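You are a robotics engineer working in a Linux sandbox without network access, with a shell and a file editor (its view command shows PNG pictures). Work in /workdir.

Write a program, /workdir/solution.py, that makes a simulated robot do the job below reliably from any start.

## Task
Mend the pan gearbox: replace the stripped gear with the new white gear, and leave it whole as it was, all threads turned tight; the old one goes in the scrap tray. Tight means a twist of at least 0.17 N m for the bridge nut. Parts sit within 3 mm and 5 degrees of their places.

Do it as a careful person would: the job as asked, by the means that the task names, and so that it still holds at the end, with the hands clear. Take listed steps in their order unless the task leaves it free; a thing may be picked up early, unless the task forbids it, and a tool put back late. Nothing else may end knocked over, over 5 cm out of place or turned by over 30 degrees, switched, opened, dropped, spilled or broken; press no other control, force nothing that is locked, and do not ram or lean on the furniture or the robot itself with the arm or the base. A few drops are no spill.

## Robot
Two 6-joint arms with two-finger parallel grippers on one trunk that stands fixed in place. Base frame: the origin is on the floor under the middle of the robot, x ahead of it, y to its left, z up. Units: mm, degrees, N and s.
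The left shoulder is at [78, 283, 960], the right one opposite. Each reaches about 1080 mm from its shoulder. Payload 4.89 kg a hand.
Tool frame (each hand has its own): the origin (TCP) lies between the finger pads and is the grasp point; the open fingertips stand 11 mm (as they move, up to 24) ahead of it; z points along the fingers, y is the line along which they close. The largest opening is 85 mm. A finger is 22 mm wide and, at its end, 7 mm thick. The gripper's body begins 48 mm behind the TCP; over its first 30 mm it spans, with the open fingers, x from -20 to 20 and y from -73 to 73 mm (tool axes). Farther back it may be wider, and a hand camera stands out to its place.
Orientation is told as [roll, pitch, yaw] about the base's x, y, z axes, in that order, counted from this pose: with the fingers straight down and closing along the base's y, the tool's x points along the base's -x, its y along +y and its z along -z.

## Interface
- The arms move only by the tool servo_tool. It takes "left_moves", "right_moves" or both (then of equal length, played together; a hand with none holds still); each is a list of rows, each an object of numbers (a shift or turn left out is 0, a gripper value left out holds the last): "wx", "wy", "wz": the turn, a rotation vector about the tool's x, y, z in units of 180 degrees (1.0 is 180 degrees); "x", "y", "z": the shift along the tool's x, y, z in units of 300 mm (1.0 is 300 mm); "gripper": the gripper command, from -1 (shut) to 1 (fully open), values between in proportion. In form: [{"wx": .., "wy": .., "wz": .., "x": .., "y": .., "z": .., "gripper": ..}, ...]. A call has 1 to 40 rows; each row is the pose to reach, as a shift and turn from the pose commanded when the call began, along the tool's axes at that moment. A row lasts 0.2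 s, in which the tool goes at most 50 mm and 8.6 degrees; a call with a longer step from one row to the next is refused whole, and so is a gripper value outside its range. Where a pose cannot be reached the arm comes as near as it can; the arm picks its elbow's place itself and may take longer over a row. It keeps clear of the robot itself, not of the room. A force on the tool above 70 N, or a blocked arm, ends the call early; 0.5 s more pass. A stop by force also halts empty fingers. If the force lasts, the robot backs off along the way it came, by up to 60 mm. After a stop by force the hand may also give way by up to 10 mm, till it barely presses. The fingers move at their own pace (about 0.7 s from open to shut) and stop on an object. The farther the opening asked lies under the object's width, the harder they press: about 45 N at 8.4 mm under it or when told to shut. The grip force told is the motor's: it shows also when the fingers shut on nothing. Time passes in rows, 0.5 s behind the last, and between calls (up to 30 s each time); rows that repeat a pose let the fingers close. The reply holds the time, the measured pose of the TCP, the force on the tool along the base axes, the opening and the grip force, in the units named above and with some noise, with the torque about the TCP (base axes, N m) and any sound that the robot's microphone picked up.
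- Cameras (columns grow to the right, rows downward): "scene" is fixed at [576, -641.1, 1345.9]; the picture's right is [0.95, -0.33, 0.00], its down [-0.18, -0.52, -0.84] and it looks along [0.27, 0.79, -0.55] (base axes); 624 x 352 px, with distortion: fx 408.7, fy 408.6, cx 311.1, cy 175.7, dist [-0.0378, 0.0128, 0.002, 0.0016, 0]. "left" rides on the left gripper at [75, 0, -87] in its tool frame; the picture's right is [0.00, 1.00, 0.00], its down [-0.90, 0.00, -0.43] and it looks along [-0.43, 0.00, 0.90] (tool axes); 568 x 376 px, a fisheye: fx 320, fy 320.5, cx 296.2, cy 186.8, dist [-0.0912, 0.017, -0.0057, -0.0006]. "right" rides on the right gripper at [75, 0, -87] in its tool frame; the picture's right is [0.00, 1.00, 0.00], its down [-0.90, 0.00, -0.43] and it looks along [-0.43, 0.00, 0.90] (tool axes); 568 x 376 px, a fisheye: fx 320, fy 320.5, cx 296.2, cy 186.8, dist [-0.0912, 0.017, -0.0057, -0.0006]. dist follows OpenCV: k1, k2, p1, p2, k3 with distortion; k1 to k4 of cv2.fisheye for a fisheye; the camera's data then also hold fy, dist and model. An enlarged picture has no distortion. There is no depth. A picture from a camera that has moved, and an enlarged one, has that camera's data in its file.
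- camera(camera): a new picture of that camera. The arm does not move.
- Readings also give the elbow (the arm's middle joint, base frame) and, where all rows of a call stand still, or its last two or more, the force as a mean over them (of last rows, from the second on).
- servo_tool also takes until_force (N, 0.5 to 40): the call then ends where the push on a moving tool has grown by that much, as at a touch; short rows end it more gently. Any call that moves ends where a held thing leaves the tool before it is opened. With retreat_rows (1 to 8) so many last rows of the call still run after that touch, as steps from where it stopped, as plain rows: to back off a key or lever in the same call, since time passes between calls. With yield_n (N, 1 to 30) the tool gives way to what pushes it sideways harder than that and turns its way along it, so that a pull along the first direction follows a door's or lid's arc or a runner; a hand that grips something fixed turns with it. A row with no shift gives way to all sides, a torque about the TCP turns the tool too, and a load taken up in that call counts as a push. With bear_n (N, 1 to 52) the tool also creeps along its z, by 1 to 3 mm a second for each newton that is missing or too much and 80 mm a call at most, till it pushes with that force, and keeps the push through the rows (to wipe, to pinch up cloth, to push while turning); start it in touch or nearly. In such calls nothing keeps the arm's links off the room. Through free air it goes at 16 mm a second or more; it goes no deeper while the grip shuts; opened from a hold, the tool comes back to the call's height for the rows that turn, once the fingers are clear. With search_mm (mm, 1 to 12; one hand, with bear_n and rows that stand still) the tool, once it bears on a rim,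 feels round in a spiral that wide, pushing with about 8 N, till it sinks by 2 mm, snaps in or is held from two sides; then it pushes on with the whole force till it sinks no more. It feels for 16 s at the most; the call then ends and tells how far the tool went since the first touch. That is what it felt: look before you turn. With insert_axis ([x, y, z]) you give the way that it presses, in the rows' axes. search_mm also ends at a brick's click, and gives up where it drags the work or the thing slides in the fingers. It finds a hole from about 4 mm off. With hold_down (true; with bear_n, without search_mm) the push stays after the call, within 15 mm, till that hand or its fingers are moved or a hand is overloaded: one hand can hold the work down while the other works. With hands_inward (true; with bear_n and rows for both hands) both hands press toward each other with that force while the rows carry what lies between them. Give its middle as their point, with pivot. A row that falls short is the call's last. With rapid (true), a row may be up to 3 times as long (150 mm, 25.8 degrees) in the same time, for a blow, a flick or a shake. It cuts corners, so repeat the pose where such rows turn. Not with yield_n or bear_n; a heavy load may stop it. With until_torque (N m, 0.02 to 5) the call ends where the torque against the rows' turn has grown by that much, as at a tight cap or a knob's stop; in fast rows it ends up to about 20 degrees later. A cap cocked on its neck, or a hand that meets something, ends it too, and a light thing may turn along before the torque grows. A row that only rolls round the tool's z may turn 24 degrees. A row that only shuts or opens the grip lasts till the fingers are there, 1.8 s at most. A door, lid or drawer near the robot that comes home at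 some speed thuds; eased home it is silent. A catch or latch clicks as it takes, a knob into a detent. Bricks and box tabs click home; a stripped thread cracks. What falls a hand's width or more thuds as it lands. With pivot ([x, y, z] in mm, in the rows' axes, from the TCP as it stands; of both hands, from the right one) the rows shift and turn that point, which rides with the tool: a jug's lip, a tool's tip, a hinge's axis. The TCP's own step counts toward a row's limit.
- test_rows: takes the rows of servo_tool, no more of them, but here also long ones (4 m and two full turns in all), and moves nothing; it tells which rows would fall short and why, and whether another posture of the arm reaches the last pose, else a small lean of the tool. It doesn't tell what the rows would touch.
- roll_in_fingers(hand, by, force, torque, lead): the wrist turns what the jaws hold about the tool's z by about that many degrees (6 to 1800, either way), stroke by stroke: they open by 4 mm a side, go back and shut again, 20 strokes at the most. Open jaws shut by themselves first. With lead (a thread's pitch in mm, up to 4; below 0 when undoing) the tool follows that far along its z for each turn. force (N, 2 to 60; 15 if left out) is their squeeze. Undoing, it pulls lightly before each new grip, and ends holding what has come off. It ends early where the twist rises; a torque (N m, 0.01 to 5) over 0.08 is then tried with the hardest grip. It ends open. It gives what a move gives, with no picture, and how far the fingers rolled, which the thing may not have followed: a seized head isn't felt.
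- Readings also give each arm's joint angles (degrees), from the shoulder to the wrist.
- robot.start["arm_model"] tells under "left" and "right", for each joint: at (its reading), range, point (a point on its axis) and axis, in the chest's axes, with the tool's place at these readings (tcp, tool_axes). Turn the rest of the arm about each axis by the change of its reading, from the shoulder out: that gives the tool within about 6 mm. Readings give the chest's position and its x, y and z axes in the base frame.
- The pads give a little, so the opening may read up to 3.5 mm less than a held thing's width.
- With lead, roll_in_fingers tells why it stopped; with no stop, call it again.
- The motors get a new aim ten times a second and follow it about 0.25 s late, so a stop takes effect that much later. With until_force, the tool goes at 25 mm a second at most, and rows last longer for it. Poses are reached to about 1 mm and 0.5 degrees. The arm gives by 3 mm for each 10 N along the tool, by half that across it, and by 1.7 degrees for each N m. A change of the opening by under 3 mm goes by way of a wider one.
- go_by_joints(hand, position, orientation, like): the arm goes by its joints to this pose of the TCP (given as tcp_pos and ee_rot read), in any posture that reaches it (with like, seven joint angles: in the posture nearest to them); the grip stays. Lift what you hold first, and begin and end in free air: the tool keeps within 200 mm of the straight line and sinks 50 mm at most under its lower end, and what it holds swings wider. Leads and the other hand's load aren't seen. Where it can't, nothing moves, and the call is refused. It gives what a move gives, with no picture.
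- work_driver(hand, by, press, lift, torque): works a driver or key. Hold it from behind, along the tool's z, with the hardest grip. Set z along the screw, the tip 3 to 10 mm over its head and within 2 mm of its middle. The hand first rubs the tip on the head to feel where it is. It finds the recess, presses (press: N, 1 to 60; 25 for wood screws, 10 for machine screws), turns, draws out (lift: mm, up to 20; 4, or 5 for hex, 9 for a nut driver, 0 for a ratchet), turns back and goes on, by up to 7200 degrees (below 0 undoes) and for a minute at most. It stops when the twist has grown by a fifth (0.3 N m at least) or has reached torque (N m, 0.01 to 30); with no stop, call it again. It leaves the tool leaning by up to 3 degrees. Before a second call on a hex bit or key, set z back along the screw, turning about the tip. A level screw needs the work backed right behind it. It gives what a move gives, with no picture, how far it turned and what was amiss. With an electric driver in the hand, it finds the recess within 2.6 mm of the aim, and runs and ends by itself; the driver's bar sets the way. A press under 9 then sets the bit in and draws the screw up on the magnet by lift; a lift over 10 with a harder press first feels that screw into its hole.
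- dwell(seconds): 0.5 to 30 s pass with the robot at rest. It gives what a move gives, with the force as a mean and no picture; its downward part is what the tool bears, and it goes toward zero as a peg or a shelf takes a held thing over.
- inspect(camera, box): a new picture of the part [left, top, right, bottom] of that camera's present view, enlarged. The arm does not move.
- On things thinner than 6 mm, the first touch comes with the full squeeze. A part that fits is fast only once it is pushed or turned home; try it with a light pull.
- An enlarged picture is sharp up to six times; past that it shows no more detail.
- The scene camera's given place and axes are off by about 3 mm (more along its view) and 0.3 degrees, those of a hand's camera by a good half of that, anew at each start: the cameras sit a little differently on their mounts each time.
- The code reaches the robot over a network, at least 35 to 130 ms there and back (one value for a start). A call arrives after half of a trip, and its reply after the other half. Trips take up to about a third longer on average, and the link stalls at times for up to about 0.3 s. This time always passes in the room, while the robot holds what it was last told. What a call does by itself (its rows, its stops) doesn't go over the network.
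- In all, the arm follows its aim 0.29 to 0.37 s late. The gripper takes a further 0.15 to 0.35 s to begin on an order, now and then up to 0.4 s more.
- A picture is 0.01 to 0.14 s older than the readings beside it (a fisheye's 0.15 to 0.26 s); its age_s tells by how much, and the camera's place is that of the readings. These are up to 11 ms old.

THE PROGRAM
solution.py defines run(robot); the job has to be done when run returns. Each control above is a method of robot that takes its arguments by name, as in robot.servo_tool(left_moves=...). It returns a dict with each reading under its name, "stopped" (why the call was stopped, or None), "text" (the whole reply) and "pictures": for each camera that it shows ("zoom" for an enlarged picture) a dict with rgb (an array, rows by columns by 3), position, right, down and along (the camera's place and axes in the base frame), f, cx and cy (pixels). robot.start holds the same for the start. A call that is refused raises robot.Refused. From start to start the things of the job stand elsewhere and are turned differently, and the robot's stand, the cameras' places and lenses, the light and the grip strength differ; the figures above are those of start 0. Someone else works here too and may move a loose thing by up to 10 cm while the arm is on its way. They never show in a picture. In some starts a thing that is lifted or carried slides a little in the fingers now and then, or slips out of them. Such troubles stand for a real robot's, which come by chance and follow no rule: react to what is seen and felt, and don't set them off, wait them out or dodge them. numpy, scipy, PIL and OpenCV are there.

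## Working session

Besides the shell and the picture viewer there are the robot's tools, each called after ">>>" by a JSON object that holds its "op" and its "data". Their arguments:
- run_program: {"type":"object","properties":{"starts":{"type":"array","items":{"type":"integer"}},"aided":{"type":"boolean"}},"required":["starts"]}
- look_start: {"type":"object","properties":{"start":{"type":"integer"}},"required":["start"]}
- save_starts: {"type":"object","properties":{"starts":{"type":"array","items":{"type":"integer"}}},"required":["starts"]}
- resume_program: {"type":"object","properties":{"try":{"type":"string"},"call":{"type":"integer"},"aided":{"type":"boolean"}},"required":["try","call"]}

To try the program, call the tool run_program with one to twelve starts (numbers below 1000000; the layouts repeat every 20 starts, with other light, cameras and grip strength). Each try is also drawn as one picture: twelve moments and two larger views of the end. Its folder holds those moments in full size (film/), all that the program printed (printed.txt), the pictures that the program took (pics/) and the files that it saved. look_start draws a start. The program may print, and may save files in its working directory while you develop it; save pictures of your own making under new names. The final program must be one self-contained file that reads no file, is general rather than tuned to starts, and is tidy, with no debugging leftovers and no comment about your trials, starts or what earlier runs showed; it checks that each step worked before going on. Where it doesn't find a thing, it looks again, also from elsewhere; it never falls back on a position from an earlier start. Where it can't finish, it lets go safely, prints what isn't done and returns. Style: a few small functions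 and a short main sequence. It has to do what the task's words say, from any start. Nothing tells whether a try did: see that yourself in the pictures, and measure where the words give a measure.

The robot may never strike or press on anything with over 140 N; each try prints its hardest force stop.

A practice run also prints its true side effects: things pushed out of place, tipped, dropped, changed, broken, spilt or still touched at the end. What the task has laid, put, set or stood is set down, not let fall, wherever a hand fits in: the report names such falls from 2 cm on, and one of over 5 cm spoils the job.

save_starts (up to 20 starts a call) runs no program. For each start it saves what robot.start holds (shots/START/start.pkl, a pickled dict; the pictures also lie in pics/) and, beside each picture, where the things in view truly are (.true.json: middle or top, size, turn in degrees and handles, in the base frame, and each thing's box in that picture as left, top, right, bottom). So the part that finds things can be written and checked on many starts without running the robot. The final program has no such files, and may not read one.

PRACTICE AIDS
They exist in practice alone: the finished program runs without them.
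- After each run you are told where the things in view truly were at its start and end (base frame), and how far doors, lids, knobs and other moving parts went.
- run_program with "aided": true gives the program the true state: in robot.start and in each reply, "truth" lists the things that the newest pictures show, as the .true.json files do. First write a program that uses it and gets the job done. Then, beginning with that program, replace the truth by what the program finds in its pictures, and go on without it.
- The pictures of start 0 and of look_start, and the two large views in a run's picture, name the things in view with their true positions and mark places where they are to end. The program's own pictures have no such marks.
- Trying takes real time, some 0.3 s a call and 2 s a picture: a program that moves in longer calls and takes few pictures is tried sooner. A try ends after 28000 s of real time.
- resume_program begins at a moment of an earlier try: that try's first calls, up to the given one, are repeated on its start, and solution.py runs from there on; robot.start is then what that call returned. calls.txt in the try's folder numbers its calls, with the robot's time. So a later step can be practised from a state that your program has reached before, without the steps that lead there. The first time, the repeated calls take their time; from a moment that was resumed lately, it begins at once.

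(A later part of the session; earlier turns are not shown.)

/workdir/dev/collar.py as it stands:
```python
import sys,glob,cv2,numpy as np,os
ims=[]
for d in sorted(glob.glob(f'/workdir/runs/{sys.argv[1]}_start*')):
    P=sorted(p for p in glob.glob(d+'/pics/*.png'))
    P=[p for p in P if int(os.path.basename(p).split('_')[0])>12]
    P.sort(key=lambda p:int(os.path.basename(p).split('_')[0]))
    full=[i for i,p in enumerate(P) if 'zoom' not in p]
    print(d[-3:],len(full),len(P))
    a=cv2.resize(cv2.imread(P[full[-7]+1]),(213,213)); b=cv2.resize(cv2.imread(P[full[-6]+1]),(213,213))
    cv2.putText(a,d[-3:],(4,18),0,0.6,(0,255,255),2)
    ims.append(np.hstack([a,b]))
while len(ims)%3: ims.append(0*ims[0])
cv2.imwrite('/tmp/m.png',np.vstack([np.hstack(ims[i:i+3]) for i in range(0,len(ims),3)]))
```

View /tmp/m.png

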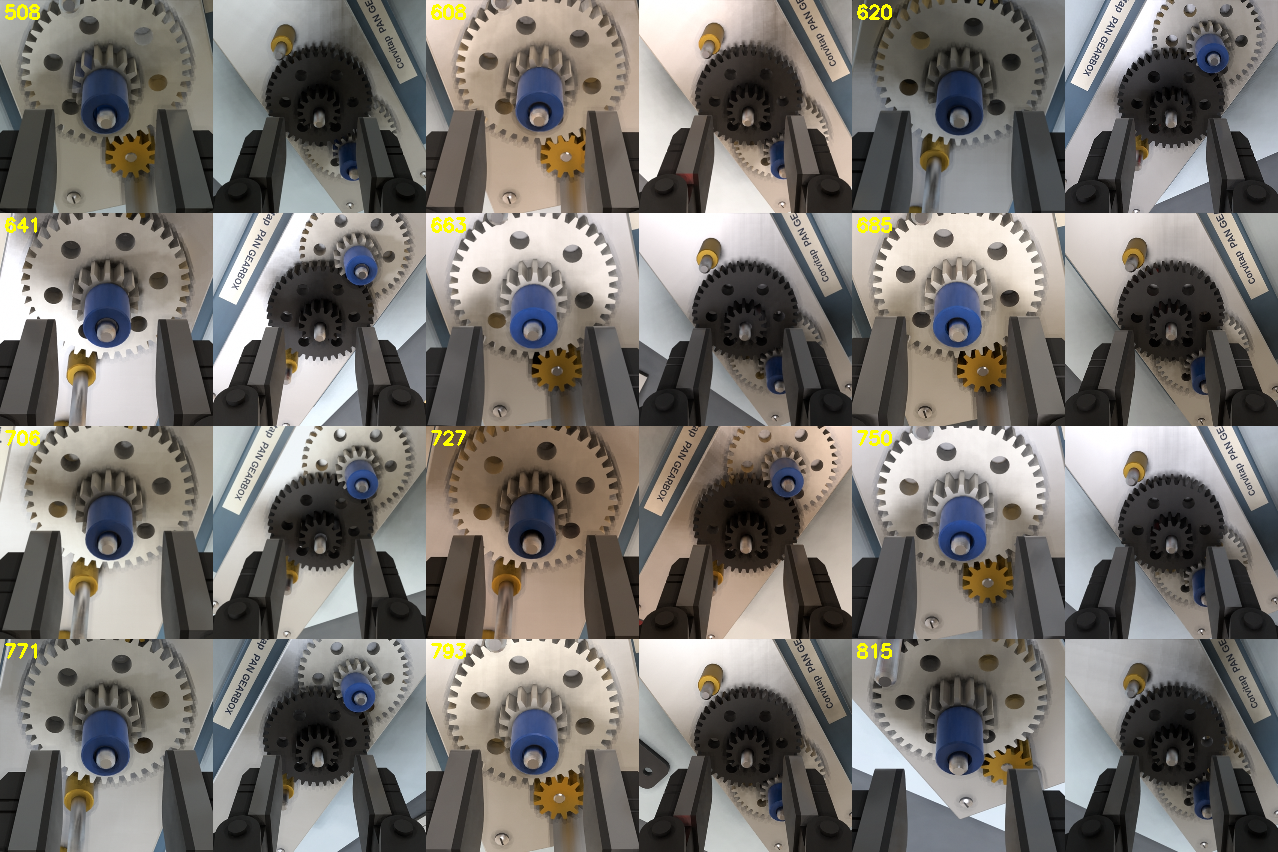

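>>> {"op": "run_program", "data": {"starts": [1002,1124,1249,1372,1494,1516,1637,1758,1879,2344,3453,4562]}}

```text
start 1002: the program ran to its end; ended at 1096 s after 593 calls; force stops 0; side effects: none; picture: runs/033_start1002/film.png
truly, at the start (base frame, mm): gearbox frame middle [849.0, -95.0, 800.0], turned -129.0 degrees; white gear middle [928.0, -284.0, 758.0], turned -6.0 degrees; black gear middle [851.0, -93.0, 824.0], turned -129.0 degrees; output gear middle [830.0, -119.0, 838.0], turned -129.0 degrees; gearbox bridge middle [849.0, -95.0, 842.0], turned -129.0 degrees; bridge nut middle [903.0, -29.0, 851.0], turned -129.0 degrees; bridge nut middle [796.0, -161.0, 851.0], turned -129.0 degrees; turntable hub middle [830.0, -119.0, 853.0], turned -129.0 degrees; stripped gear middle [872.0, -67.0, 815.0], turned -129.0 degrees; scrap top [806.0, 129.0, 753.0], turned 148.0 degrees; scrap tray middle [806.0, 129.0, 759.0], turned 148.0 degrees
truly, at the end (base frame, mm): gearbox frame middle [849.0, -94.0, 800.0], turned -129.0 degrees; white gear middle [872.0, -66.0, 815.0], turned -10.0 degrees; black gear middle [851.0, -93.0, 824.0], turned -128.0 degrees; output gear middle [829.0, -118.0, 838.0], turned -129.0 degrees; gearbox bridge middle [849.0, -95.0, 842.0], turned -129.0 degrees; bridge nut middle [903.0, -28.0, 851.0], turned -98.0 degrees; bridge nut middle [795.0, -160.0, 851.0], turned -84.0 degrees; turntable hub middle [829.0, -118.0, 853.0], turned -112.0 degrees; stripped gear middle [805.0, 131.0, 762.0], turned -148.0 degrees; scrap top [806.0, 129.0, 753.0], turned 148.0 degrees

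start 1124: the program ran to its end; ended at 1355 s after 739 calls; force stops 0; side effects: none; picture: runs/033_start1124/film.png
truly, at the start (base frame, mm): gearbox frame middle [893.0, -181.0, 800.0], turned -108.0 degrees; white gear middle [873.0, -6.0, 758.0], turned -177.0 degrees; black gear middle [894.0, -178.0, 824.0], turned -108.0 degrees; output gear middle [883.0, -210.0, 838.0], turned -108.0 degrees; gearbox bridge middle [893.0, -181.0, 842.0], turned -108.0 degrees; bridge nut middle [920.0, -100.0, 851.0], turned -108.0 degrees; bridge nut middle [866.0, -262.0, 851.0], turned -108.0 degrees; turntable hub middle [883.0, -210.0, 853.0], turned -108.0 degrees; stripped gear middle [904.0, -146.0, 815.0], turned -108.0 degrees; scrap top [1018.0, 138.0, 753.0], turned -93.0 degrees
truly, at the end (base frame, mm): gearbox frame middle [892.0, -180.0, 800.0], turned -108.0 degrees; white gear middle [903.0, -146.0, 815.0], turned -108.0 degrees; black gear middle [893.0, -178.0, 824.0], turned -108.0 degrees; output gear middle [883.0, -209.0, 838.0], turned -108.0 degrees; gearbox bridge middle [892.0, -180.0, 842.0], turned -108.0 degrees; bridge nut middle [918.0, -100.0, 851.0], turned -96.0 degrees; bridge nut middle [866.0, -261.0, 851.0], turned -120.0 degrees; turntable hub middle [883.0, -209.0, 853.0], turned -108.0 degrees; stripped gear middle [1018.0, 139.0, 762.0], turned -134.0 degrees; scrap top [1019.0, 138.0, 753.0], turned -93.0 degrees

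start 1249: the program ran to its end; ended at 847 s after 471 calls; force stops 0; side effects: none; picture: runs/033_start1249/film.png
truly, at the start (base frame, mm): gearbox frame middle [861.0, 21.0, 800.0], turned -87.0 degrees; white gear middle [922.0, -137.0, 758.0], turned 76.0 degrees; black gear middle [861.0, 24.0, 824.0], turned -87.0 degrees; output gear middle [862.0, -10.0, 838.0], turned -87.0 degrees; gearbox bridge middle [861.0, 21.0, 842.0], turned -87.0 degrees; bridge nut middle [857.0, 106.0, 851.0], turned -87.0 degrees; bridge nut middle [865.0, -64.0, 851.0], turned -87.0 degrees; turntable hub middle [862.0, -10.0, 853.0], turned -87.0 degrees; stripped gear middle [859.0, 57.0, 815.0], turned -87.0 degrees; scrap top [879.0, 301.0, 753.0], turned -92.0 degrees; scrap tray middle [879.0, 301.0, 759.0], turned -92.0 degrees
truly, at the end (base frame, mm): gearbox frame middle [861.0, 21.0, 800.0], turned -87.0 degrees; white gear middle [859.0, 57.0, 815.0], turned 152.0 degrees; black gear middle [861.0, 24.0, 824.0], turned -88.0 degrees; output gear middle [862.0, -10.0, 838.0], turned -87.0 degrees; gearbox bridge middle [860.0, 22.0, 842.0], turned -87.0 degrees; bridge nut middle [856.0, 106.0, 851.0], turned -78.0 degrees; bridge nut middle [865.0, -64.0, 851.0], turned -66.0 degrees; turntable hub middle [862.0, -10.0, 853.0], turned -87.0 degrees; stripped gear middle [876.0, 301.0, 762.0], turned -31.0 degrees; scrap top [879.0, 301.0, 753.0], turned -92.0 degrees

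start 1372: the program ran to its end; ended at 1189 s after 588 calls; force stops 0; side effects: none; picture: runs/033_start1372/film.png
truly, at the start (base frame, mm): gearbox frame middle [882.0, 69.0, 800.0], turned -86.0 degrees; white gear middle [934.0, -256.0, 758.0], turned 167.0 degrees; black gear middle [882.0, 71.0, 824.0], turned -86.0 degrees; output gear middle [884.0, 38.0, 838.0], turned -86.0 degrees; gearbox bridge middle [882.0, 69.0, 842.0], turned -86.0 degrees; bridge nut middle [876.0, 153.0, 851.0], turned -86.0 degrees; bridge nut middle [888.0, -16.0, 851.0], turned -86.0 degrees; turntable hub middle [884.0, 38.0, 853.0], turned -86.0 degrees; stripped gear middle [879.0, 105.0, 815.0], turned -86.0 degrees; scrap top [881.0, 254.0, 753.0], turned -91.0 degrees; gearbox project board middle [814.0, -1.0, 748.0], turned -91.0 degrees
truly, at the end (base frame, mm): gearbox frame middle [883.0, 68.0, 800.0], turned -86.0 degrees; white gear middle [880.0, 105.0, 815.0], turned 93.0 degrees; black gear middle [882.0, 71.0, 824.0], turned -86.0 degrees; output gear middle [885.0, 38.0, 838.0], turned -86.0 degrees; gearbox bridge middle [882.0, 69.0, 842.0], turned -86.0 degrees; bridge nut middle [877.0, 153.0, 851.0], turned -26.0 degrees; bridge nut middle [888.0, -17.0, 851.0], turned -53.0 degrees; turntable hub middle [885.0, 38.0, 853.0], turned -86.0 degrees; stripped gear middle [881.0, 255.0, 762.0], turned -30.0 degrees; scrap top [881.0, 254.0, 753.0], turned -91.0 degrees

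start 1494: the program ran to its end; ended at 792 s after 445 calls; force stops 0; side effects: none; picture: runs/033_start1494/film.png
truly, at the start (base frame, mm): gearbox frame middle [764.0, 155.0, 800.0], turned -118.0 degrees; white gear middle [897.0, -54.0, 758.0], turned -24.0 degrees; black gear middle [765.0, 157.0, 824.0], turned -118.0 degrees; output gear middle [749.0, 128.0, 838.0], turned -118.0 degrees; gearbox bridge middle [764.0, 155.0, 842.0], turned -118.0 degrees; bridge nut middle [804.0, 230.0, 851.0], turned -118.0 degrees; bridge nut middle [723.0, 80.0, 851.0], turned -118.0 degrees; turntable hub middle [749.0, 128.0, 853.0], turned -118.0 degrees; stripped gear middle [781.0, 187.0, 815.0], turned -118.0 degrees; scrap top [846.0, 354.0, 753.0], turned -92.0 degrees; gearbox project board middle [771.0, 102.0, 748.0], turned -92.0 degrees
truly, at the end (base frame, mm): gearbox frame middle [764.0, 155.0, 800.0], turned -118.0 degrees; white gear middle [782.0, 187.0, 815.0], turned 62.0 degrees; black gear middle [765.0, 158.0, 824.0], turned -118.0 degrees; output gear middle [749.0, 128.0, 838.0], turned -119.0 degrees; gearbox bridge middle [764.0, 156.0, 842.0], turned -119.0 degrees; bridge nut middle [804.0, 230.0, 851.0], turned -69.0 degrees; bridge nut middle [723.0, 81.0, 851.0], turned -85.0 degrees; turntable hub middle [749.0, 128.0, 853.0], turned -119.0 degrees; stripped gear middle [845.0, 355.0, 762.0], turned -149.0 degrees; scrap top [846.0, 354.0, 753.0], turned -92.0 degrees

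start 1516: the program ran to its end; ended at 835 s after 450 calls; force stops 0; side effects: none; picture: runs/033_start1516/film.png
truly, at the start (base frame, mm): gearbox frame middle [804.0, 78.0, 800.0], turned -91.0 degrees; white gear middle [843.0, -142.0, 758.0], turned -26.0 degrees; black gear middle [804.0, 81.0, 824.0], turned -91.0 degrees; output gear middle [804.0, 47.0, 838.0], turned -91.0 degrees; gearbox bridge middle [804.0, 78.0, 842.0], turned -91.0 degrees; bridge nut middle [806.0, 163.0, 851.0], turned -91.0 degrees; bridge nut middle [803.0, -7.0, 851.0], turned -91.0 degrees; turntable hub middle [804.0, 47.0, 853.0], turned -91.0 degrees; stripped gear middle [805.0, 114.0, 815.0], turned -91.0 degrees; scrap top [867.0, 278.0, 753.0], turned -89.0 degrees; gearbox project board middle [805.0, 22.0, 748.0], turned -89.0 degrees
truly, at the end (base frame, mm): gearbox frame middle [805.0, 78.0, 800.0], turned -91.0 degrees; white gear middle [805.0, 114.0, 815.0], turned 89.0 degrees; black gear middle [805.0, 80.0, 824.0], turned -89.0 degrees; output gear middle [804.0, 47.0, 838.0], turned -32.0 degrees; gearbox bridge middle [805.0, 78.0, 842.0], turned -91.0 degrees; bridge nut middle [806.0, 163.0, 851.0], turned -41.0 degrees; bridge nut middle [803.0, -7.0, 851.0], turned -133.0 degrees; turntable hub middle [804.0, 47.0, 853.0], turned -92.0 degrees; stripped gear middle [866.0, 278.0, 762.0], turned -149.0 degrees; scrap top [867.0, 278.0, 753.0], turned -89.0 degrees
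Trouble with the output gear: it is not in the fingers.

start 1637: the program ran to its end; ended at 876 s after 472 calls; force stops 0; side effects: none; picture: runs/033_start1637/film.png
truly, at the start (base frame, mm): gearbox frame middle [793.0, 4.0, 800.0], turned -93.0 degrees; white gear middle [922.0, -198.0, 758.0], turned -127.0 degrees; black gear middle [794.0, 7.0, 824.0], turned -93.0 degrees; output gear middle [792.0, -27.0, 838.0], turned -93.0 degrees; gearbox bridge middle [793.0, 4.0, 842.0], turned -93.0 degrees; bridge nut middle [798.0, 89.0, 851.0], turned -93.0 degrees; bridge nut middle [789.0, -81.0, 851.0], turned -93.0 degrees; turntable hub middle [792.0, -27.0, 853.0], turned -93.0 degrees; stripped gear middle [795.0, 40.0, 815.0], turned -93.0 degrees; scrap top [860.0, 202.0, 753.0], turned -91.0 degrees; scrap tray middle [860.0, 202.0, 759.0], turned -91.0 degrees
truly, at the end (base frame, mm): gearbox frame middle [794.0, 4.0, 800.0], turned -93.0 degrees; white gear middle [796.0, 40.0, 815.0], turned -92.0 degrees; black gear middle [794.0, 6.0, 824.0], turned -93.0 degrees; output gear middle [792.0, -27.0, 838.0], turned -93.0 degrees; gearbox bridge middle [794.0, 3.0, 842.0], turned -93.0 degrees; bridge nut middle [798.0, 89.0, 851.0], turned -69.0 degrees; bridge nut middle [789.0, -81.0, 851.0], turned -86.0 degrees; turntable hub middle [792.0, -27.0, 853.0], turned -92.0 degrees; stripped gear middle [860.0, 202.0, 762.0], turned -149.0 degrees; scrap top [860.0, 202.0, 753.0], turned -91.0 degrees

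start 1758: the program ran to its end; ended at 851 s after 474 calls; force stops 0; side effects: none; picture: runs/033_start1758/film.png
truly, at the start (base frame, mm): gearbox frame middle [818.0, -138.0, 800.0], turned -45.0 degrees; white gear middle [881.0, -344.0, 758.0], turned -124.0 degrees; black gear middle [816.0, -136.0, 824.0], turned -45.0 degrees; output gear middle [840.0, -160.0, 838.0], turned -45.0 degrees; gearbox bridge middle [818.0, -138.0, 842.0], turned -45.0 degrees; bridge nut middle [758.0, -78.0, 851.0], turned -45.0 degrees; bridge nut middle [878.0, -198.0, 851.0], turned -45.0 degrees; turntable hub middle [840.0, -160.0, 853.0], turned -45.0 degrees; stripped gear middle [793.0, -112.0, 815.0], turned -45.0 degrees; scrap top [865.0, 61.0, 753.0], turned 71.0 degrees
truly, at the end (base frame, mm): gearbox frame middle [818.0, -137.0, 800.0], turned -45.0 degrees; white gear middle [792.0, -111.0, 815.0], turned -165.0 degrees; black gear middle [816.0, -135.0, 824.0], turned -45.0 degrees; output gear middle [840.0, -160.0, 838.0], turned -45.0 degrees; gearbox bridge middle [817.0, -137.0, 842.0], turned -45.0 degrees; bridge nut middle [758.0, -77.0, 851.0], turned -23.0 degrees; bridge nut middle [878.0, -198.0, 851.0], turned -131.0 degrees; turntable hub middle [840.0, -160.0, 853.0], turned -45.0 degrees; stripped gear middle [864.0, 61.0, 762.0], turned -31.0 degrees; scrap top [865.0, 61.0, 753.0], turned 71.0 degrees
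Trouble with the bridge nut: it is not where it was.

start 1879: the program ran to its end; ended at 860 s after 487 calls; force stops 0; side effects: none; picture: runs/033_start1879/film.png
truly, at the start (base frame, mm): gearbox frame middle [868.0, 177.0, 800.0], turned -69.0 degrees; white gear middle [920.0, -113.0, 758.0], turned -128.0 degrees; black gear middle [867.0, 180.0, 824.0], turned -69.0 degrees; output gear middle [879.0, 148.0, 838.0], turned -69.0 degrees; gearbox bridge middle [868.0, 177.0, 842.0], turned -69.0 degrees; bridge nut middle [838.0, 257.0, 851.0], turned -69.0 degrees; bridge nut middle [898.0, 98.0, 851.0], turned -69.0 degrees; turntable hub middle [879.0, 148.0, 853.0], turned -69.0 degrees; stripped gear middle [855.0, 212.0, 815.0], turned -69.0 degrees; scrap top [930.0, 370.0, 753.0], turned -95.0 degrees; scrap tray middle [930.0, 370.0, 759.0], turned -95.0 degrees
truly, at the end (base frame, mm): gearbox frame middle [868.0, 178.0, 800.0], turned -69.0 degrees; white gear middle [855.0, 212.0, 815.0], turned 172.0 degrees; spacer collar middle [855.0, 212.0, 831.0], turned -66.0 degrees; black gear middle [866.0, 180.0, 824.0], turned -70.0 degrees; output gear middle [878.0, 149.0, 838.0], turned -70.0 degrees; gearbox bridge middle [867.0, 178.0, 842.0], turned -69.0 degrees; bridge nut middle [838.0, 257.0, 851.0], turned -23.0 degrees; bridge nut middle [898.0, 98.0, 851.0], turned -48.0 degrees; turntable hub middle [878.0, 149.0, 853.0], turned -70.0 degrees; stripped gear middle [929.0, 370.0, 762.0], turned -31.0 degrees; scrap top [930.0, 370.0, 753.0], turned -95.0 degrees

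start 2344: the program ran to its end; ended at 1246 s after 632 calls; force stops 0; side effects: none; picture: runs/033_start2344/film.png
truly, at the start (base frame, mm): gearbox frame middle [893.0, -181.0, 800.0], turned -108.0 degrees; white gear middle [873.0, -6.0, 758.0], turned -177.0 degrees; black gear middle [894.0, -178.0, 824.0], turned -108.0 degrees; output gear middle [883.0, -210.0, 838.0], turned -108.0 degrees; gearbox bridge middle [893.0, -181.0, 842.0], turned -108.0 degrees; bridge nut middle [920.0, -100.0, 851.0], turned -108.0 degrees; bridge nut middle [866.0, -262.0, 851.0], turned -108.0 degrees; turntable hub middle [883.0, -210.0, 853.0], turned -108.0 degrees; stripped gear middle [904.0, -146.0, 815.0], turned -108.0 degrees; scrap top [1018.0, 138.0, 753.0], turned -93.0 degrees
truly, at the end (base frame, mm): gearbox frame middle [892.0, -181.0, 800.0], turned -108.0 degrees; white gear middle [903.0, -146.0, 815.0], turned -108.0 degrees; black gear middle [893.0, -179.0, 824.0], turned -108.0 degrees; output gear middle [883.0, -211.0, 838.0], turned -108.0 degrees; gearbox bridge middle [893.0, -181.0, 842.0], turned -108.0 degrees; bridge nut middle [919.0, -100.0, 851.0], turned -14.0 degrees; bridge nut middle [866.0, -262.0, 851.0], turned -63.0 degrees; turntable hub middle [883.0, -211.0, 853.0], turned -106.0 degrees; stripped gear middle [1018.0, 138.0, 762.0], turned -140.0 degrees; scrap top [1018.0, 138.0, 753.0], turned -93.0 degrees

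start 3453: the program ran to its end; ended at 970 s after 502 calls; force stops 0; side effects: none; picture: runs/033_start3453/film.png
truly, at the start (base frame, mm): gearbox frame middle [831.0, -29.0, 800.0], turned -119.0 degrees; white gear middle [993.0, -168.0, 754.0], turned 92.0 degrees; black gear middle [832.0, -26.0, 824.0], turned -119.0 degrees; output gear middle [816.0, -56.0, 838.0], turned -119.0 degrees; gearbox bridge middle [831.0, -29.0, 842.0], turned -119.0 degrees; bridge nut middle [872.0, 46.0, 851.0], turned -119.0 degrees; bridge nut middle [790.0, -103.0, 851.0], turned -119.0 degrees; turntable hub middle [816.0, -56.0, 853.0], turned -119.0 degrees; stripped gear middle [848.0, 3.0, 815.0], turned -119.0 degrees; scrap top [906.0, 262.0, 753.0], turned -93.0 degrees; gearbox project board middle [829.0, 10.0, 748.0], turned -93.0 degrees; scrap tray middle [906.0, 262.0, 759.0], turned -93.0 degrees
truly, at the end (base frame, mm): gearbox frame middle [831.0, -28.0, 800.0], turned -119.0 degrees; white gear middle [848.0, 5.0, 815.0], turned 122.0 degrees; black gear middle [832.0, -25.0, 824.0], turned -118.0 degrees; output gear middle [816.0, -55.0, 838.0], turned -117.0 degrees; gearbox bridge middle [830.0, -27.0, 842.0], turned -118.0 degrees; bridge nut middle [871.0, 47.0, 851.0], turned -101.0 degrees; bridge nut middle [790.0, -102.0, 851.0], turned -94.0 degrees; turntable hub middle [816.0, -55.0, 853.0], turned -119.0 degrees; stripped gear middle [906.0, 264.0, 762.0], turned -150.0 degrees; scrap top [906.0, 262.0, 753.0], turned -93.0 degrees

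start 4562: the program ran to its end; ended at 1126 s after 577 calls; force stops 0; side effects: none; picture: runs/033_start4562/film.png
truly, at the start (base frame, mm): gearbox frame middle [849.0, -95.0, 800.0], turned -129.0 degrees; white gear middle [928.0, -284.0, 758.0], turned -6.0 degrees; black gear middle [851.0, -93.0, 824.0], turned -129.0 degrees; output gear middle [830.0, -119.0, 838.0], turned -129.0 degrees; gearbox bridge middle [849.0, -95.0, 842.0], turned -129.0 degrees; bridge nut middle [903.0, -29.0, 851.0], turned -129.0 degrees; bridge nut middle [796.0, -161.0, 851.0], turned -129.0 degrees; turntable hub middle [830.0, -119.0, 853.0], turned -129.0 degrees; stripped gear middle [872.0, -67.0, 815.0], turned -129.0 degrees; scrap top [806.0, 129.0, 753.0], turned 148.0 degrees; scrap tray middle [806.0, 129.0, 759.0], turned 148.0 degrees
truly, at the end (base frame, mm): gearbox frame middle [849.0, -95.0, 800.0], turned -129.0 degrees; white gear middle [871.0, -66.0, 815.0], turned -9.0 degrees; black gear middle [850.0, -92.0, 824.0], turned -129.0 degrees; output gear middle [829.0, -118.0, 838.0], turned -129.0 degrees; gearbox bridge middle [849.0, -94.0, 842.0], turned -129.0 degrees; bridge nut middle [902.0, -28.0, 851.0], turned -26.0 degrees; bridge nut middle [795.0, -161.0, 851.0], turned -78.0 degrees; turntable hub middle [829.0, -118.0, 853.0], turned -128.0 degrees; stripped gear middle [806.0, 130.0, 762.0], turned -148.0 degrees; scrap top [806.0, 129.0, 753.0], turned 148.0 degrees
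```

```bash
cd /workdir; python dev/collar.py 033 | tr '\n' ';'; echo; python - <<'EOF'
import glob,cv2,numpy as np
ims=[]
for d in sorted(glob.glob('/workdir/runs/033_start*')):
    a=cv2.resize(cv2.imread(sorted(glob.glob(d+'/film/11_*'))[0]),(520,293)); cv2.putText(a,d[-4:],(4,18),0,0.6,(0,255,255),2); ims.append(a)
cv2.imwrite('/tmp/ends.png',np.vstack([np.hstack(ims[i:i+3]) for i in range(0,12,3)]))
EOF
for f in runs/0[12]*_start*/log.txt; do awk -v f=$f '/== STEP/{s=$0} /!! DROP/{d=NR} /not in the fingers/{ if(NR-d>5) print f, s, "|", substr(p,1,60)} {p=$0}' $f; done | cut -c6-170 | head -50; sed -n 410,420p runs/026_start75/log.txt | cut -c1-260
```

```text
002 9 50;124 9 54;249 9 48;372 9 50;494 9 48;516 9 50;637 9 48;758 9 51;879 9 50;344 9 50;453 9 51;562 9 50;
010_start4/log.txt == STEP 10 call 274 black gear gearbox |    394 738.8 r shut<pick_up r1 [1003.5 -269.3  881.3    5.1 
010_start4/log.txt == STEP 10 call 274 black gear gearbox |    426 795.0 r shut<pick_up r1 [ 952.7 -269.   829.1    0.2 
010_start5/log.txt == STEP 8 call 209 white gear gearbox |    255 466.7 l shut<pick_up r1 [962.  370.9 838.1   0.2 -14.
010_start7/log.txt == STEP 10 call 281 black gear gearbox |    290 482.2 r rise<pick_up r3 [ 737.7 -315.   910.1   -0.3 
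011_start24/log.txt == STEP 12 call 347 bridge gearbox |    360 686.6 r shut<pick_up r1 [ 930.6 -275.6  818.6    0.6 
011_start24/log.txt == STEP 12 call 347 bridge gearbox |    378 711.0 r shut<pick_up r1 [ 932.3 -276.7  818.9    0.3 
011_start24/log.txt == STEP 12 call 347 bridge gearbox |    396 735.2 r shut<pick_up r1 [ 931.5 -276.   818.5    0.4 
011_start24/log.txt == STEP 12 call 347 bridge gearbox |    414 761.3 r shut<pick_up r1 [ 934.9 -276.5  790.1   -2.1 
011_start24/log.txt == STEP 12 call 347 bridge gearbox |    429 784.3 r shut<pick_up r1 [ 939.  -282.5  786.9   -0.3 
011_start24/log.txt == STEP 12 call 347 bridge gearbox |    442 806.9 r shut<pick_up r1 [ 941.4 -285.8  785.     0.2 
011_start25/log.txt == STEP 14 call 464 bridge nut gearbox |    503 881.8 l travel<view r7 [ 849.5  109.5 1064.2   -0.5  
011_start37/log.txt == STEP 12 call 375 bridge gearbox |    390 671.3 l shut<pick_up r1 [853.4  18.6 822.1   0.8  -0.
011_start37/log.txt == STEP 12 call 375 bridge gearbox |    473 799.5 l shut<pick_up r1 [857.4  19.9 823.   -0.5  -0.
011_start38/log.txt == STEP 3 call 127 bridge None |    152 314.7 r rise<pick_up r1 [ 818.8 -137.1  908.6    0.3 
011_start38/log.txt == STEP 11 call 383 output gear gearbox |    391 698.7 r rise<pick_up r3 [ 704.8 -291.   910.     0.1 
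011_start38/log.txt == STEP 11 call 383 output gear gearbox |    403 718.5 r rise<pick_up r3 [ 706.1 -288.6  910.6    0.  
012_start108/log.txt == STEP 4 call 139 output gear None |    149 296.9 r travel<carry r12 [746.1 -37.  909.5   0.1  -0
012_start112/log.txt == STEP 10 call 333 black gear gearbox |    342 624.9 l shut<pick_up r1 [ 755.3 -109.7  782.5    0.1 
012_start113/log.txt == STEP 3 call 132 bridge None |    145 278.3 r feel<pick_up r4 [830.4 -28.6 874.2   0.1   0.
012_start119/log.txt == STEP 12 call 313 bridge gearbox |    322 540.5 l rise<pick_up r4 [809.5  22.7 914.7   0.    0.
013_start25/log.txt == STEP 12 call 372 bridge gearbox |    381 688.0 l shut<pick_up r1 [793.4 251.1 782.9  25.1  -0.
013_start25/log.txt == STEP 12 call 372 bridge gearbox |    394 713.5 l shut<pick_up r1 [806.4 254.4 782.9 -25.1   0.
013_start25/log.txt == STEP 12 call 372 bridge gearbox |    408 741.4 l shut<pick_up r1 [816.6 308.4 785.6  -0.1  -0.
013_start25/log.txt == STEP 12 call 372 bridge gearbox |    423 769.2 l shut<pick_up r1 [806.7 255.8 783.5  25.   -0.
013_start25/log.txt == STEP 12 call 372 bridge gearbox |    436 794.5 l shut<pick_up r1 [810.9 308.6 781.9  24.9   0.
013_start25/log.txt == STEP 12 call 372 bridge gearbox |    469 858.7 l shut<pick_up r1 [762.  237.3 786.4  -0.2   0.
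013_start25/log.txt == STEP 12 call 372 bridge gearbox |    482 884.0 l shut<pick_up r1 [760.6 239.  786.5   0.1  -0.
013_start25/log.txt == STEP 12 call 372 bridge gearbox |    495 906.5 l shut<pick_up r1 [761.1 243.2 788.8   0.  -14.
013_start25/log.txt == STEP 12 call 372 bridge gearbox |    508 932.1 l shut<pick_up r1 [761.8 239.  787.2  -0.1   0.
013_start35/log.txt == STEP 12 call 359 bridge gearbox |    367 701.8 r shut<pick_up r1 [ 796.4 -187.7  781.7   25.1 
013_start37/log.txt == STEP 14 call 445 bridge nut gearbox |    487 897.0 l rise<pick_up r3 [ 708.1  -35.   920.3   -0.1 
013_start42/log.txt == STEP 12 call 402 bridge gearbox |    517 982.1 r shut<pick_up r1 [ 841.3 -212.1  810.8   24.9 
013_start54/log.txt == STEP 12 call 298 bridge gearbox |    323 578.7 l rise<pick_up r3 [862.2  88.1 914.4   0.    0.
016_start42/log.txt == STEP 12 call 6 bridge gearbox |    27 872.6 r shut<pick_up r1 [ 828.4 -233.   779.9    0.   
019_start24/log.txt == STEP 12 call 6 bridge gearbox |    14 746.2 r shut<pick_up r1 [ 921.1 -318.4  780.    -0.2  
019_start24/log.txt == STEP 12 call 6 bridge gearbox |    33 779.6 r travel<carry r9 [ 918.5 -320.2  917.     0.1  
022_start61/log.txt == STEP 11 call 313 output gear gearbox |    428 950.8 l shut<pick_up r1 [784.6 -13.9 809.9  -0.1   0.
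022_start63/log.txt == STEP 7 call 199 stripped gear scrap tray |    228 452.3 l feel<pick_up r9 [836.5  79.5 876.8  -0.3   0.
022_start63/log.txt == STEP 13 call 343 bridge nut gearbox |    376 708.7 l rise<pick_up r3 [688.9 100.8 909.5  -0.1  -0.
022_start68/log.txt == STEP 9 call 227 spacer collar gearbox |    256 490.3 r shut<pick_up r1 [833.8 -10.1 864.1  -0.4 -30.
022_start68/log.txt == STEP 9 call 227 spacer collar gearbox |    303 587.0 l shut<pick_up r1 [838.9 -17.  863.7  -0.1   0.
022_start68/log.txt == STEP 9 call 227 spacer collar gearbox |    331 644.1 l shut<pick_up r1 [838.7 -16.6 864.2   0.   -0.
022_start68/log.txt == STEP 9 call 227 spacer collar gearbox |    383 759.9 r shut<pick_up r1 [832.4 -10.3 856.9   0.1 -30.
022_start72/log.txt == STEP 4 call 202 output gear None |    228 510.1 l shut<pick_up r1 [868.7  18.4 850.6   0.2 -29.
022_start72/log.txt == STEP 8 call 367 white gear gearbox |    394 970.3 r travel<carry r12 [ 780.7 -160.9  908.1    0. 
026_start74/log.txt == STEP 14 call 532 bridge nut gearbox |    562 1326.1 r rise<pick_up r3 [669.5 -38.2 910.9   0.   59
026_start75/log.txt == STEP 4 call 284 output gear None |    293 818.7 r rise<pick_up r1 [843.5 -89.  907.7   0.    0.
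026_start92/log.txt == STEP 13 call 495 bridge nut gearbox |    504 1034.6 l shut<pick_up r1 [803.8 186.  802.1   0.   15
026_start92/log.txt == STEP 13 call 495 bridge nut gearbox |    517 1067.1 l shut<pick_up r1 [803.6 184.9 802.2  -0.3  15
026_start92/log.txt == STEP 13 call 495 bridge nut gearbox |    531 1100.5 l shut<pick_up r1 [801.7 184.1 797.3   0.2  15
= route output gear [ 844.   -88.6  824.     0.     0.  -120.4] -> [ 730. -248.  749.    0.    0. -180.] right [ 0.   0.  59.6] [0. 0. 0.]
   285 805.6 r rise<use r3 [ 784.  -210.6  906.5    0.2   -0.1  -44.9] F [ 0.3 -0.1  0.1] Tz -0.02 o 42.1 0.0 right joints allow a turn about the tool's z of: [120.0, -220.0]
   286 808.9 r travel<pick_up r13 [844.  -88.9 909.3   0.    0.2  59.4] F [ 1.2  0.2 -0.9] Tz 0.01 o 22.1 0.1 right joints allow a turn about the tool's z of: [220.0, -130.0]
   287 810.5 r pick_up<carry r4 [842.6 -88.4 894.7   0.    0.2  59.3] F [ 0.  -0.9 -0.9] Tz -0.01 o 22.0 0.1 right joints allow a turn about the tool's z of: [220.0, -130.0]
  refit 288 confirm<pick_up output gear score 1.26 [ 844.   -88.7  824.     0.     0.  -119.9] moved [ 0.  -0.1] err [-0.   0.3  0.4] yaw 0.1 truetilt 0
   289 812.3 r reach_down<pick_up r2 [843.9 -88.8 886.4   0.    0.2  59.3] F [0.3 0.1 0. ] Tz -0.02 o 22.0 0.1 right joints allow a turn about the tool's z of: [220.0, -130.0]
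   290 814.3 r feel<reach_down r6 [843.9 -88.6 864.5   0.    0.2  59.3] F [ 0.5  0.3 -0.3] Tz 0.01 o 22.0 0.0 right joints allow a turn about the tool's z of: [220.0, -130.0]
   291 815.8 r shut<pick_up r1 [843.9 -88.6 864.1   0.    0.2  59.3] F [-0.8  0.1 -0.5] Tz 0.02 o 7.8 42.8 right joints allow a turn about the tool's z of: [220.0, -130.0]
   292 817.5 r feel<pick_up r5 [843.8 -89.1 886.1   0.    0.2  59.3] F [ 0.1 -0.8 -0.5] Tz -0.01 o 7.8 0.2 right joints allow a turn about the tool's z of: [220.0, -130.0]
   293 818.7 r rise<pick_up r1 [843.5 -89.  907.7   0.    0.2  59.3] F [ 0.1 -0.4 -0.6] Tz 0.0 o 0.1 32.4 right joints allow a turn about the tool's z of: [220.0, -130.0] stopped in row 1 (right hand): the held thing left the tool; the commanded pose is now th
!! MISHAP carry Mishap('it is not in the fingers')
```

View /tmp/m.png

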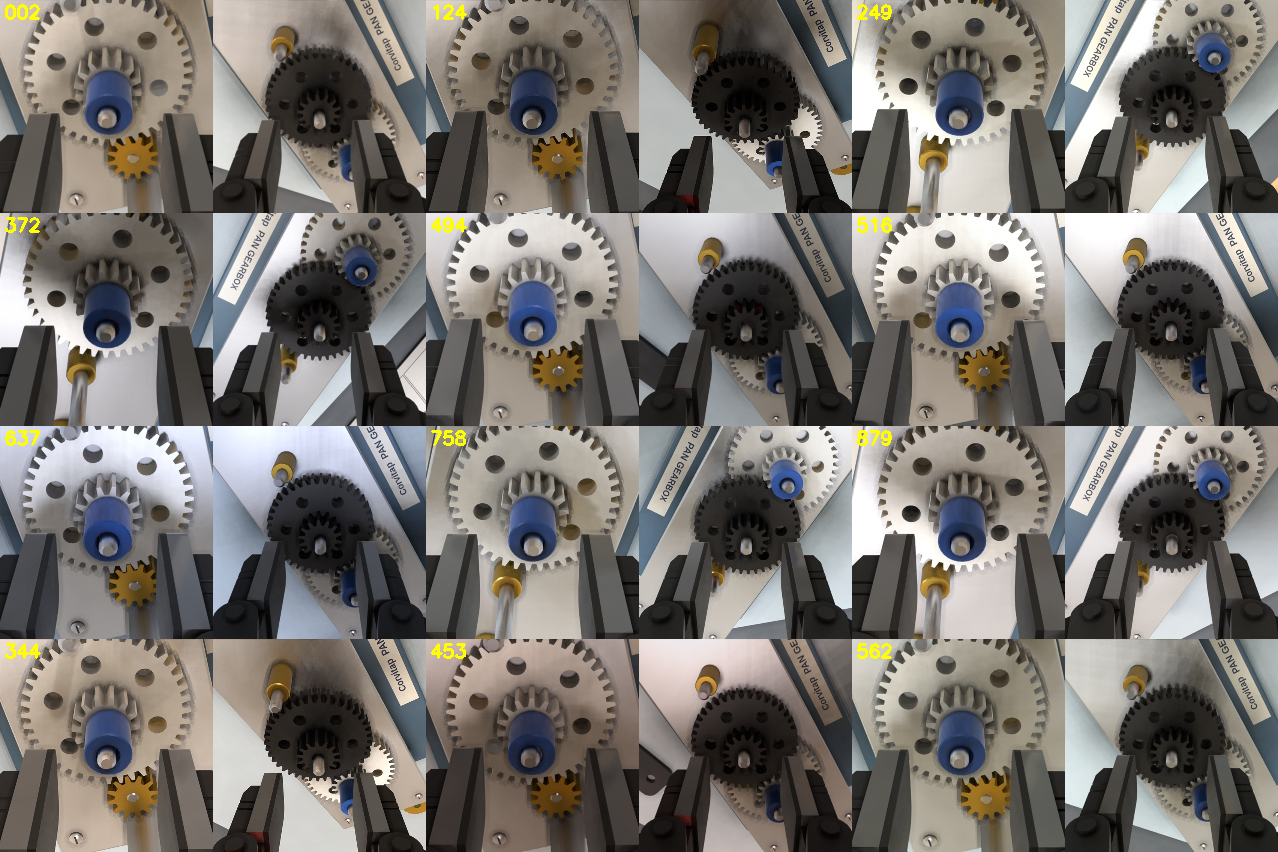

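View /tmp/ends.png

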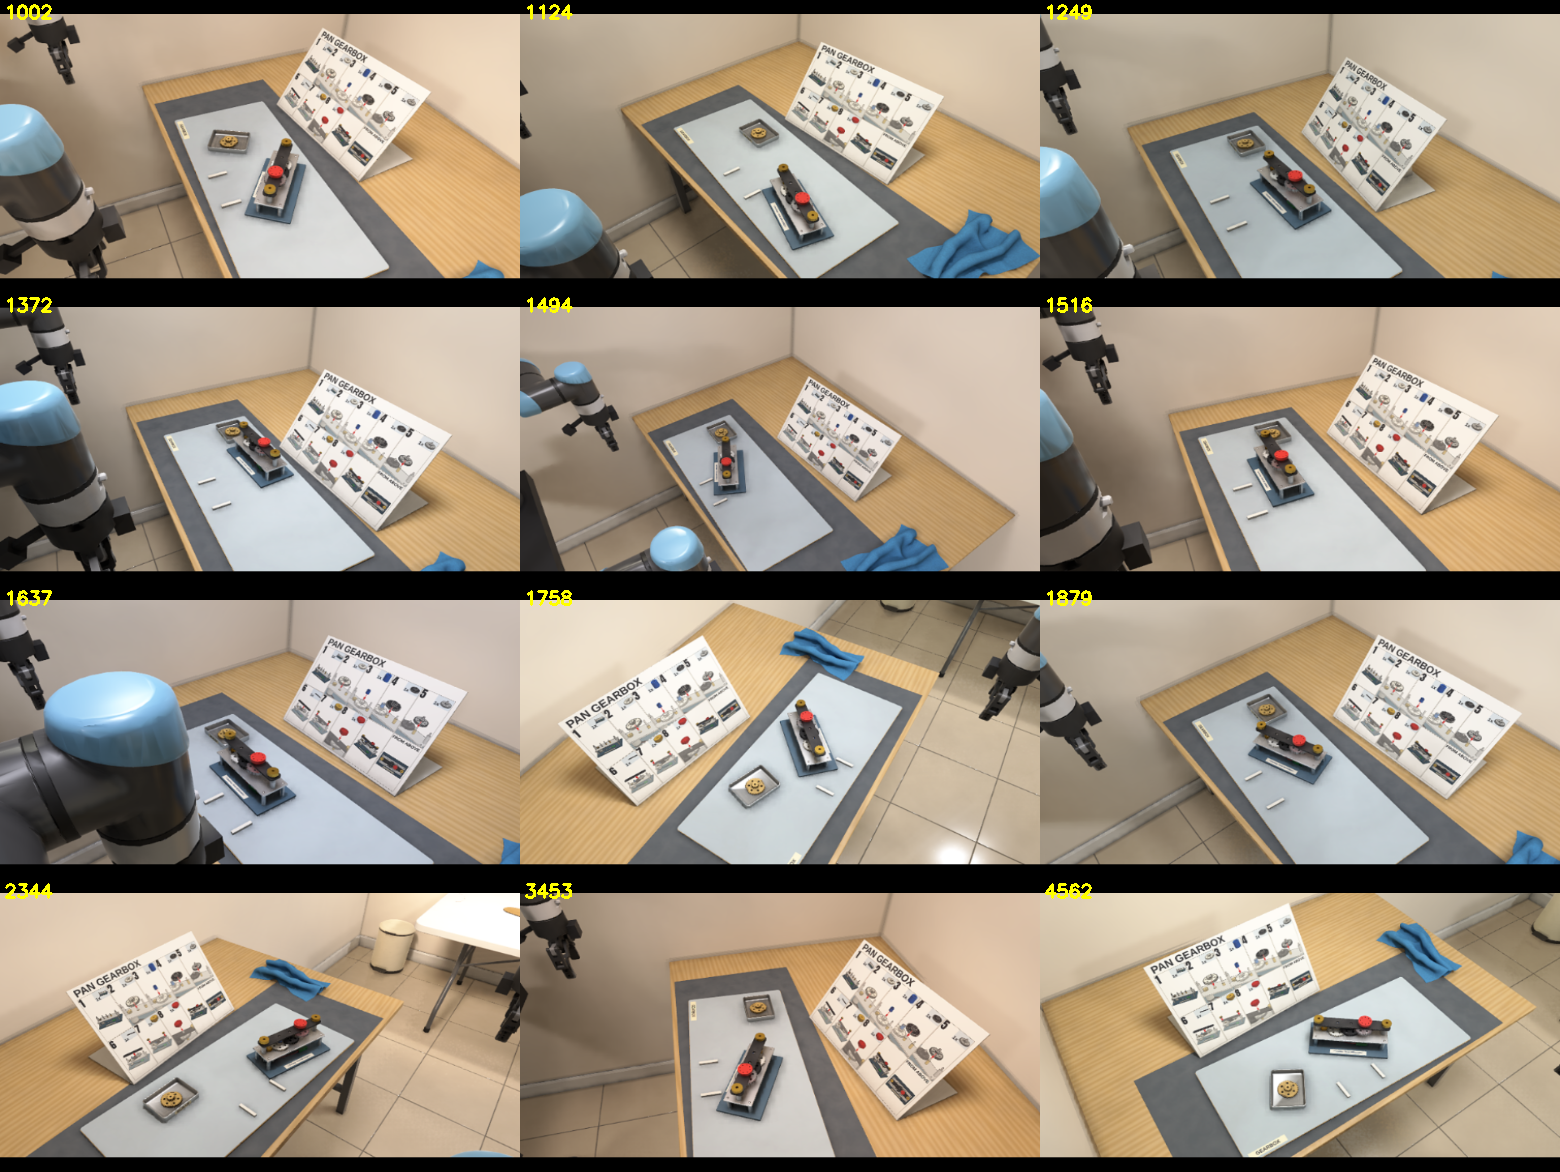

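```bash
cd /workdir; cmp solution.py runs/033_start4562/solution.py && cmp solution.py runs/032_start508/solution.py && echo same; grep -n -E "open\(\"|truth|pickle|print\(|import " solution.py; grep -n "#" solution.py | grep -v -- "-----" | cut -c1-170; cat runs/03[23]_start*/printed.txt | sort | uniq -c
```

```text
same
6:from contextlib import suppress
7:from dataclasses import dataclass, replace
8:from itertools import chain, product
10:import cv2
11:import numpy as np
12:from scipy import ndimage
13:from scipy.spatial.transform import Rotation
1036:            print(f"Trouble with the {part.name}: {mishap}.")
1073:        print(f"Stopped: {reason}. Not done: {', '.join(step[0] for step in steps)}.")
16:TRAVEL = 892.0  # a part pinched at this height passes over the gearbox
17:PINCH = 6.0  # the pinch point lies this far behind the fingertips
18:THREAD = 6.3  # turns of a bridge nut, at 1 mm each
22:PARKED = np.array([460.0, 310.0, 1000.0])  # where the left hand waits; the right one waits opposite
95:# A shape is a table of edge samples: point, direction, the way it faces, and the range of the cosine between
96:# that way and the line of sight in which it shows.
145:WINDOWS = holes(2.9, 0, 8.2, 8, 16.4 * around(6))  # the six holes in a gear
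154:    outline: np.ndarray  # its shape from afar
155:    detail: np.ndarray  # its shape from close by
156:    clarity: float  # how well that shape fits a picture of it
157:    skin: np.ndarray  # points that show its colour
158:    colour: tuple  # logs of red / green, blue / green and green
159:    solids: list  # rounded blocks: x, half length, half width, rounding, top
160:    period: float  # it looks the same after this turn
161:    seat: tuple = None  # a part's place: along the gearbox, its height, the height where it comes free
162:    grip: tuple = None  # width and fingertip height, when upright
163:    body: tuple = None  # width and middle height of its widest piece
164:    held_at: float = 0  # how far from its middle it is taken
283:    drift = expected.sum(1, keepdims=True) / (seen.sum(1)[:, None, None] + 1)  # what any straight edge would match
391:        self.aim = self.pose  # the pose that the motors were last given
392:        self.offset = pinch_offset(85)  # from the TCP to the pinch point of the part in hand
395:                         down=(-0.903, 0, -0.43), along=(-0.43, 0, 0.903))  # the camera, in the tool frame
559:        self.room = self.middle = None  # the free space round each place of TABLE; the middle of the board
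560:        self.mishaps = 0  # since a part was last carried well
735:            axes[:, 0, 2] > -0.3,  # the fingers do not point back at the robot
746:    square = own[:, 0 if part.name == "bridge" else 2]  # the fingers should close square to this
891:    if not bench.confirm(part, 0.5) and bench.mishaps < 2:  # after that, two searches outweigh this one view
976:        put = put + (25, 0, 0)  # held on edge, it has to lean to lie down flat
1027:    lost = arrived(bench, part, target)  # a part that should be there already is only looked at
      3 Trouble with the bridge nut: it is not where it was.
      1 Trouble with the bridge: it is not in the fingers.
      3 Trouble with the output gear: it is not in the fingers.
      1 Trouble with the spacer collar: it is not where it was.
      1 Trouble with the turntable hub: it is not where it was.
      1 Trouble with the white gear: it is not where it was.
```

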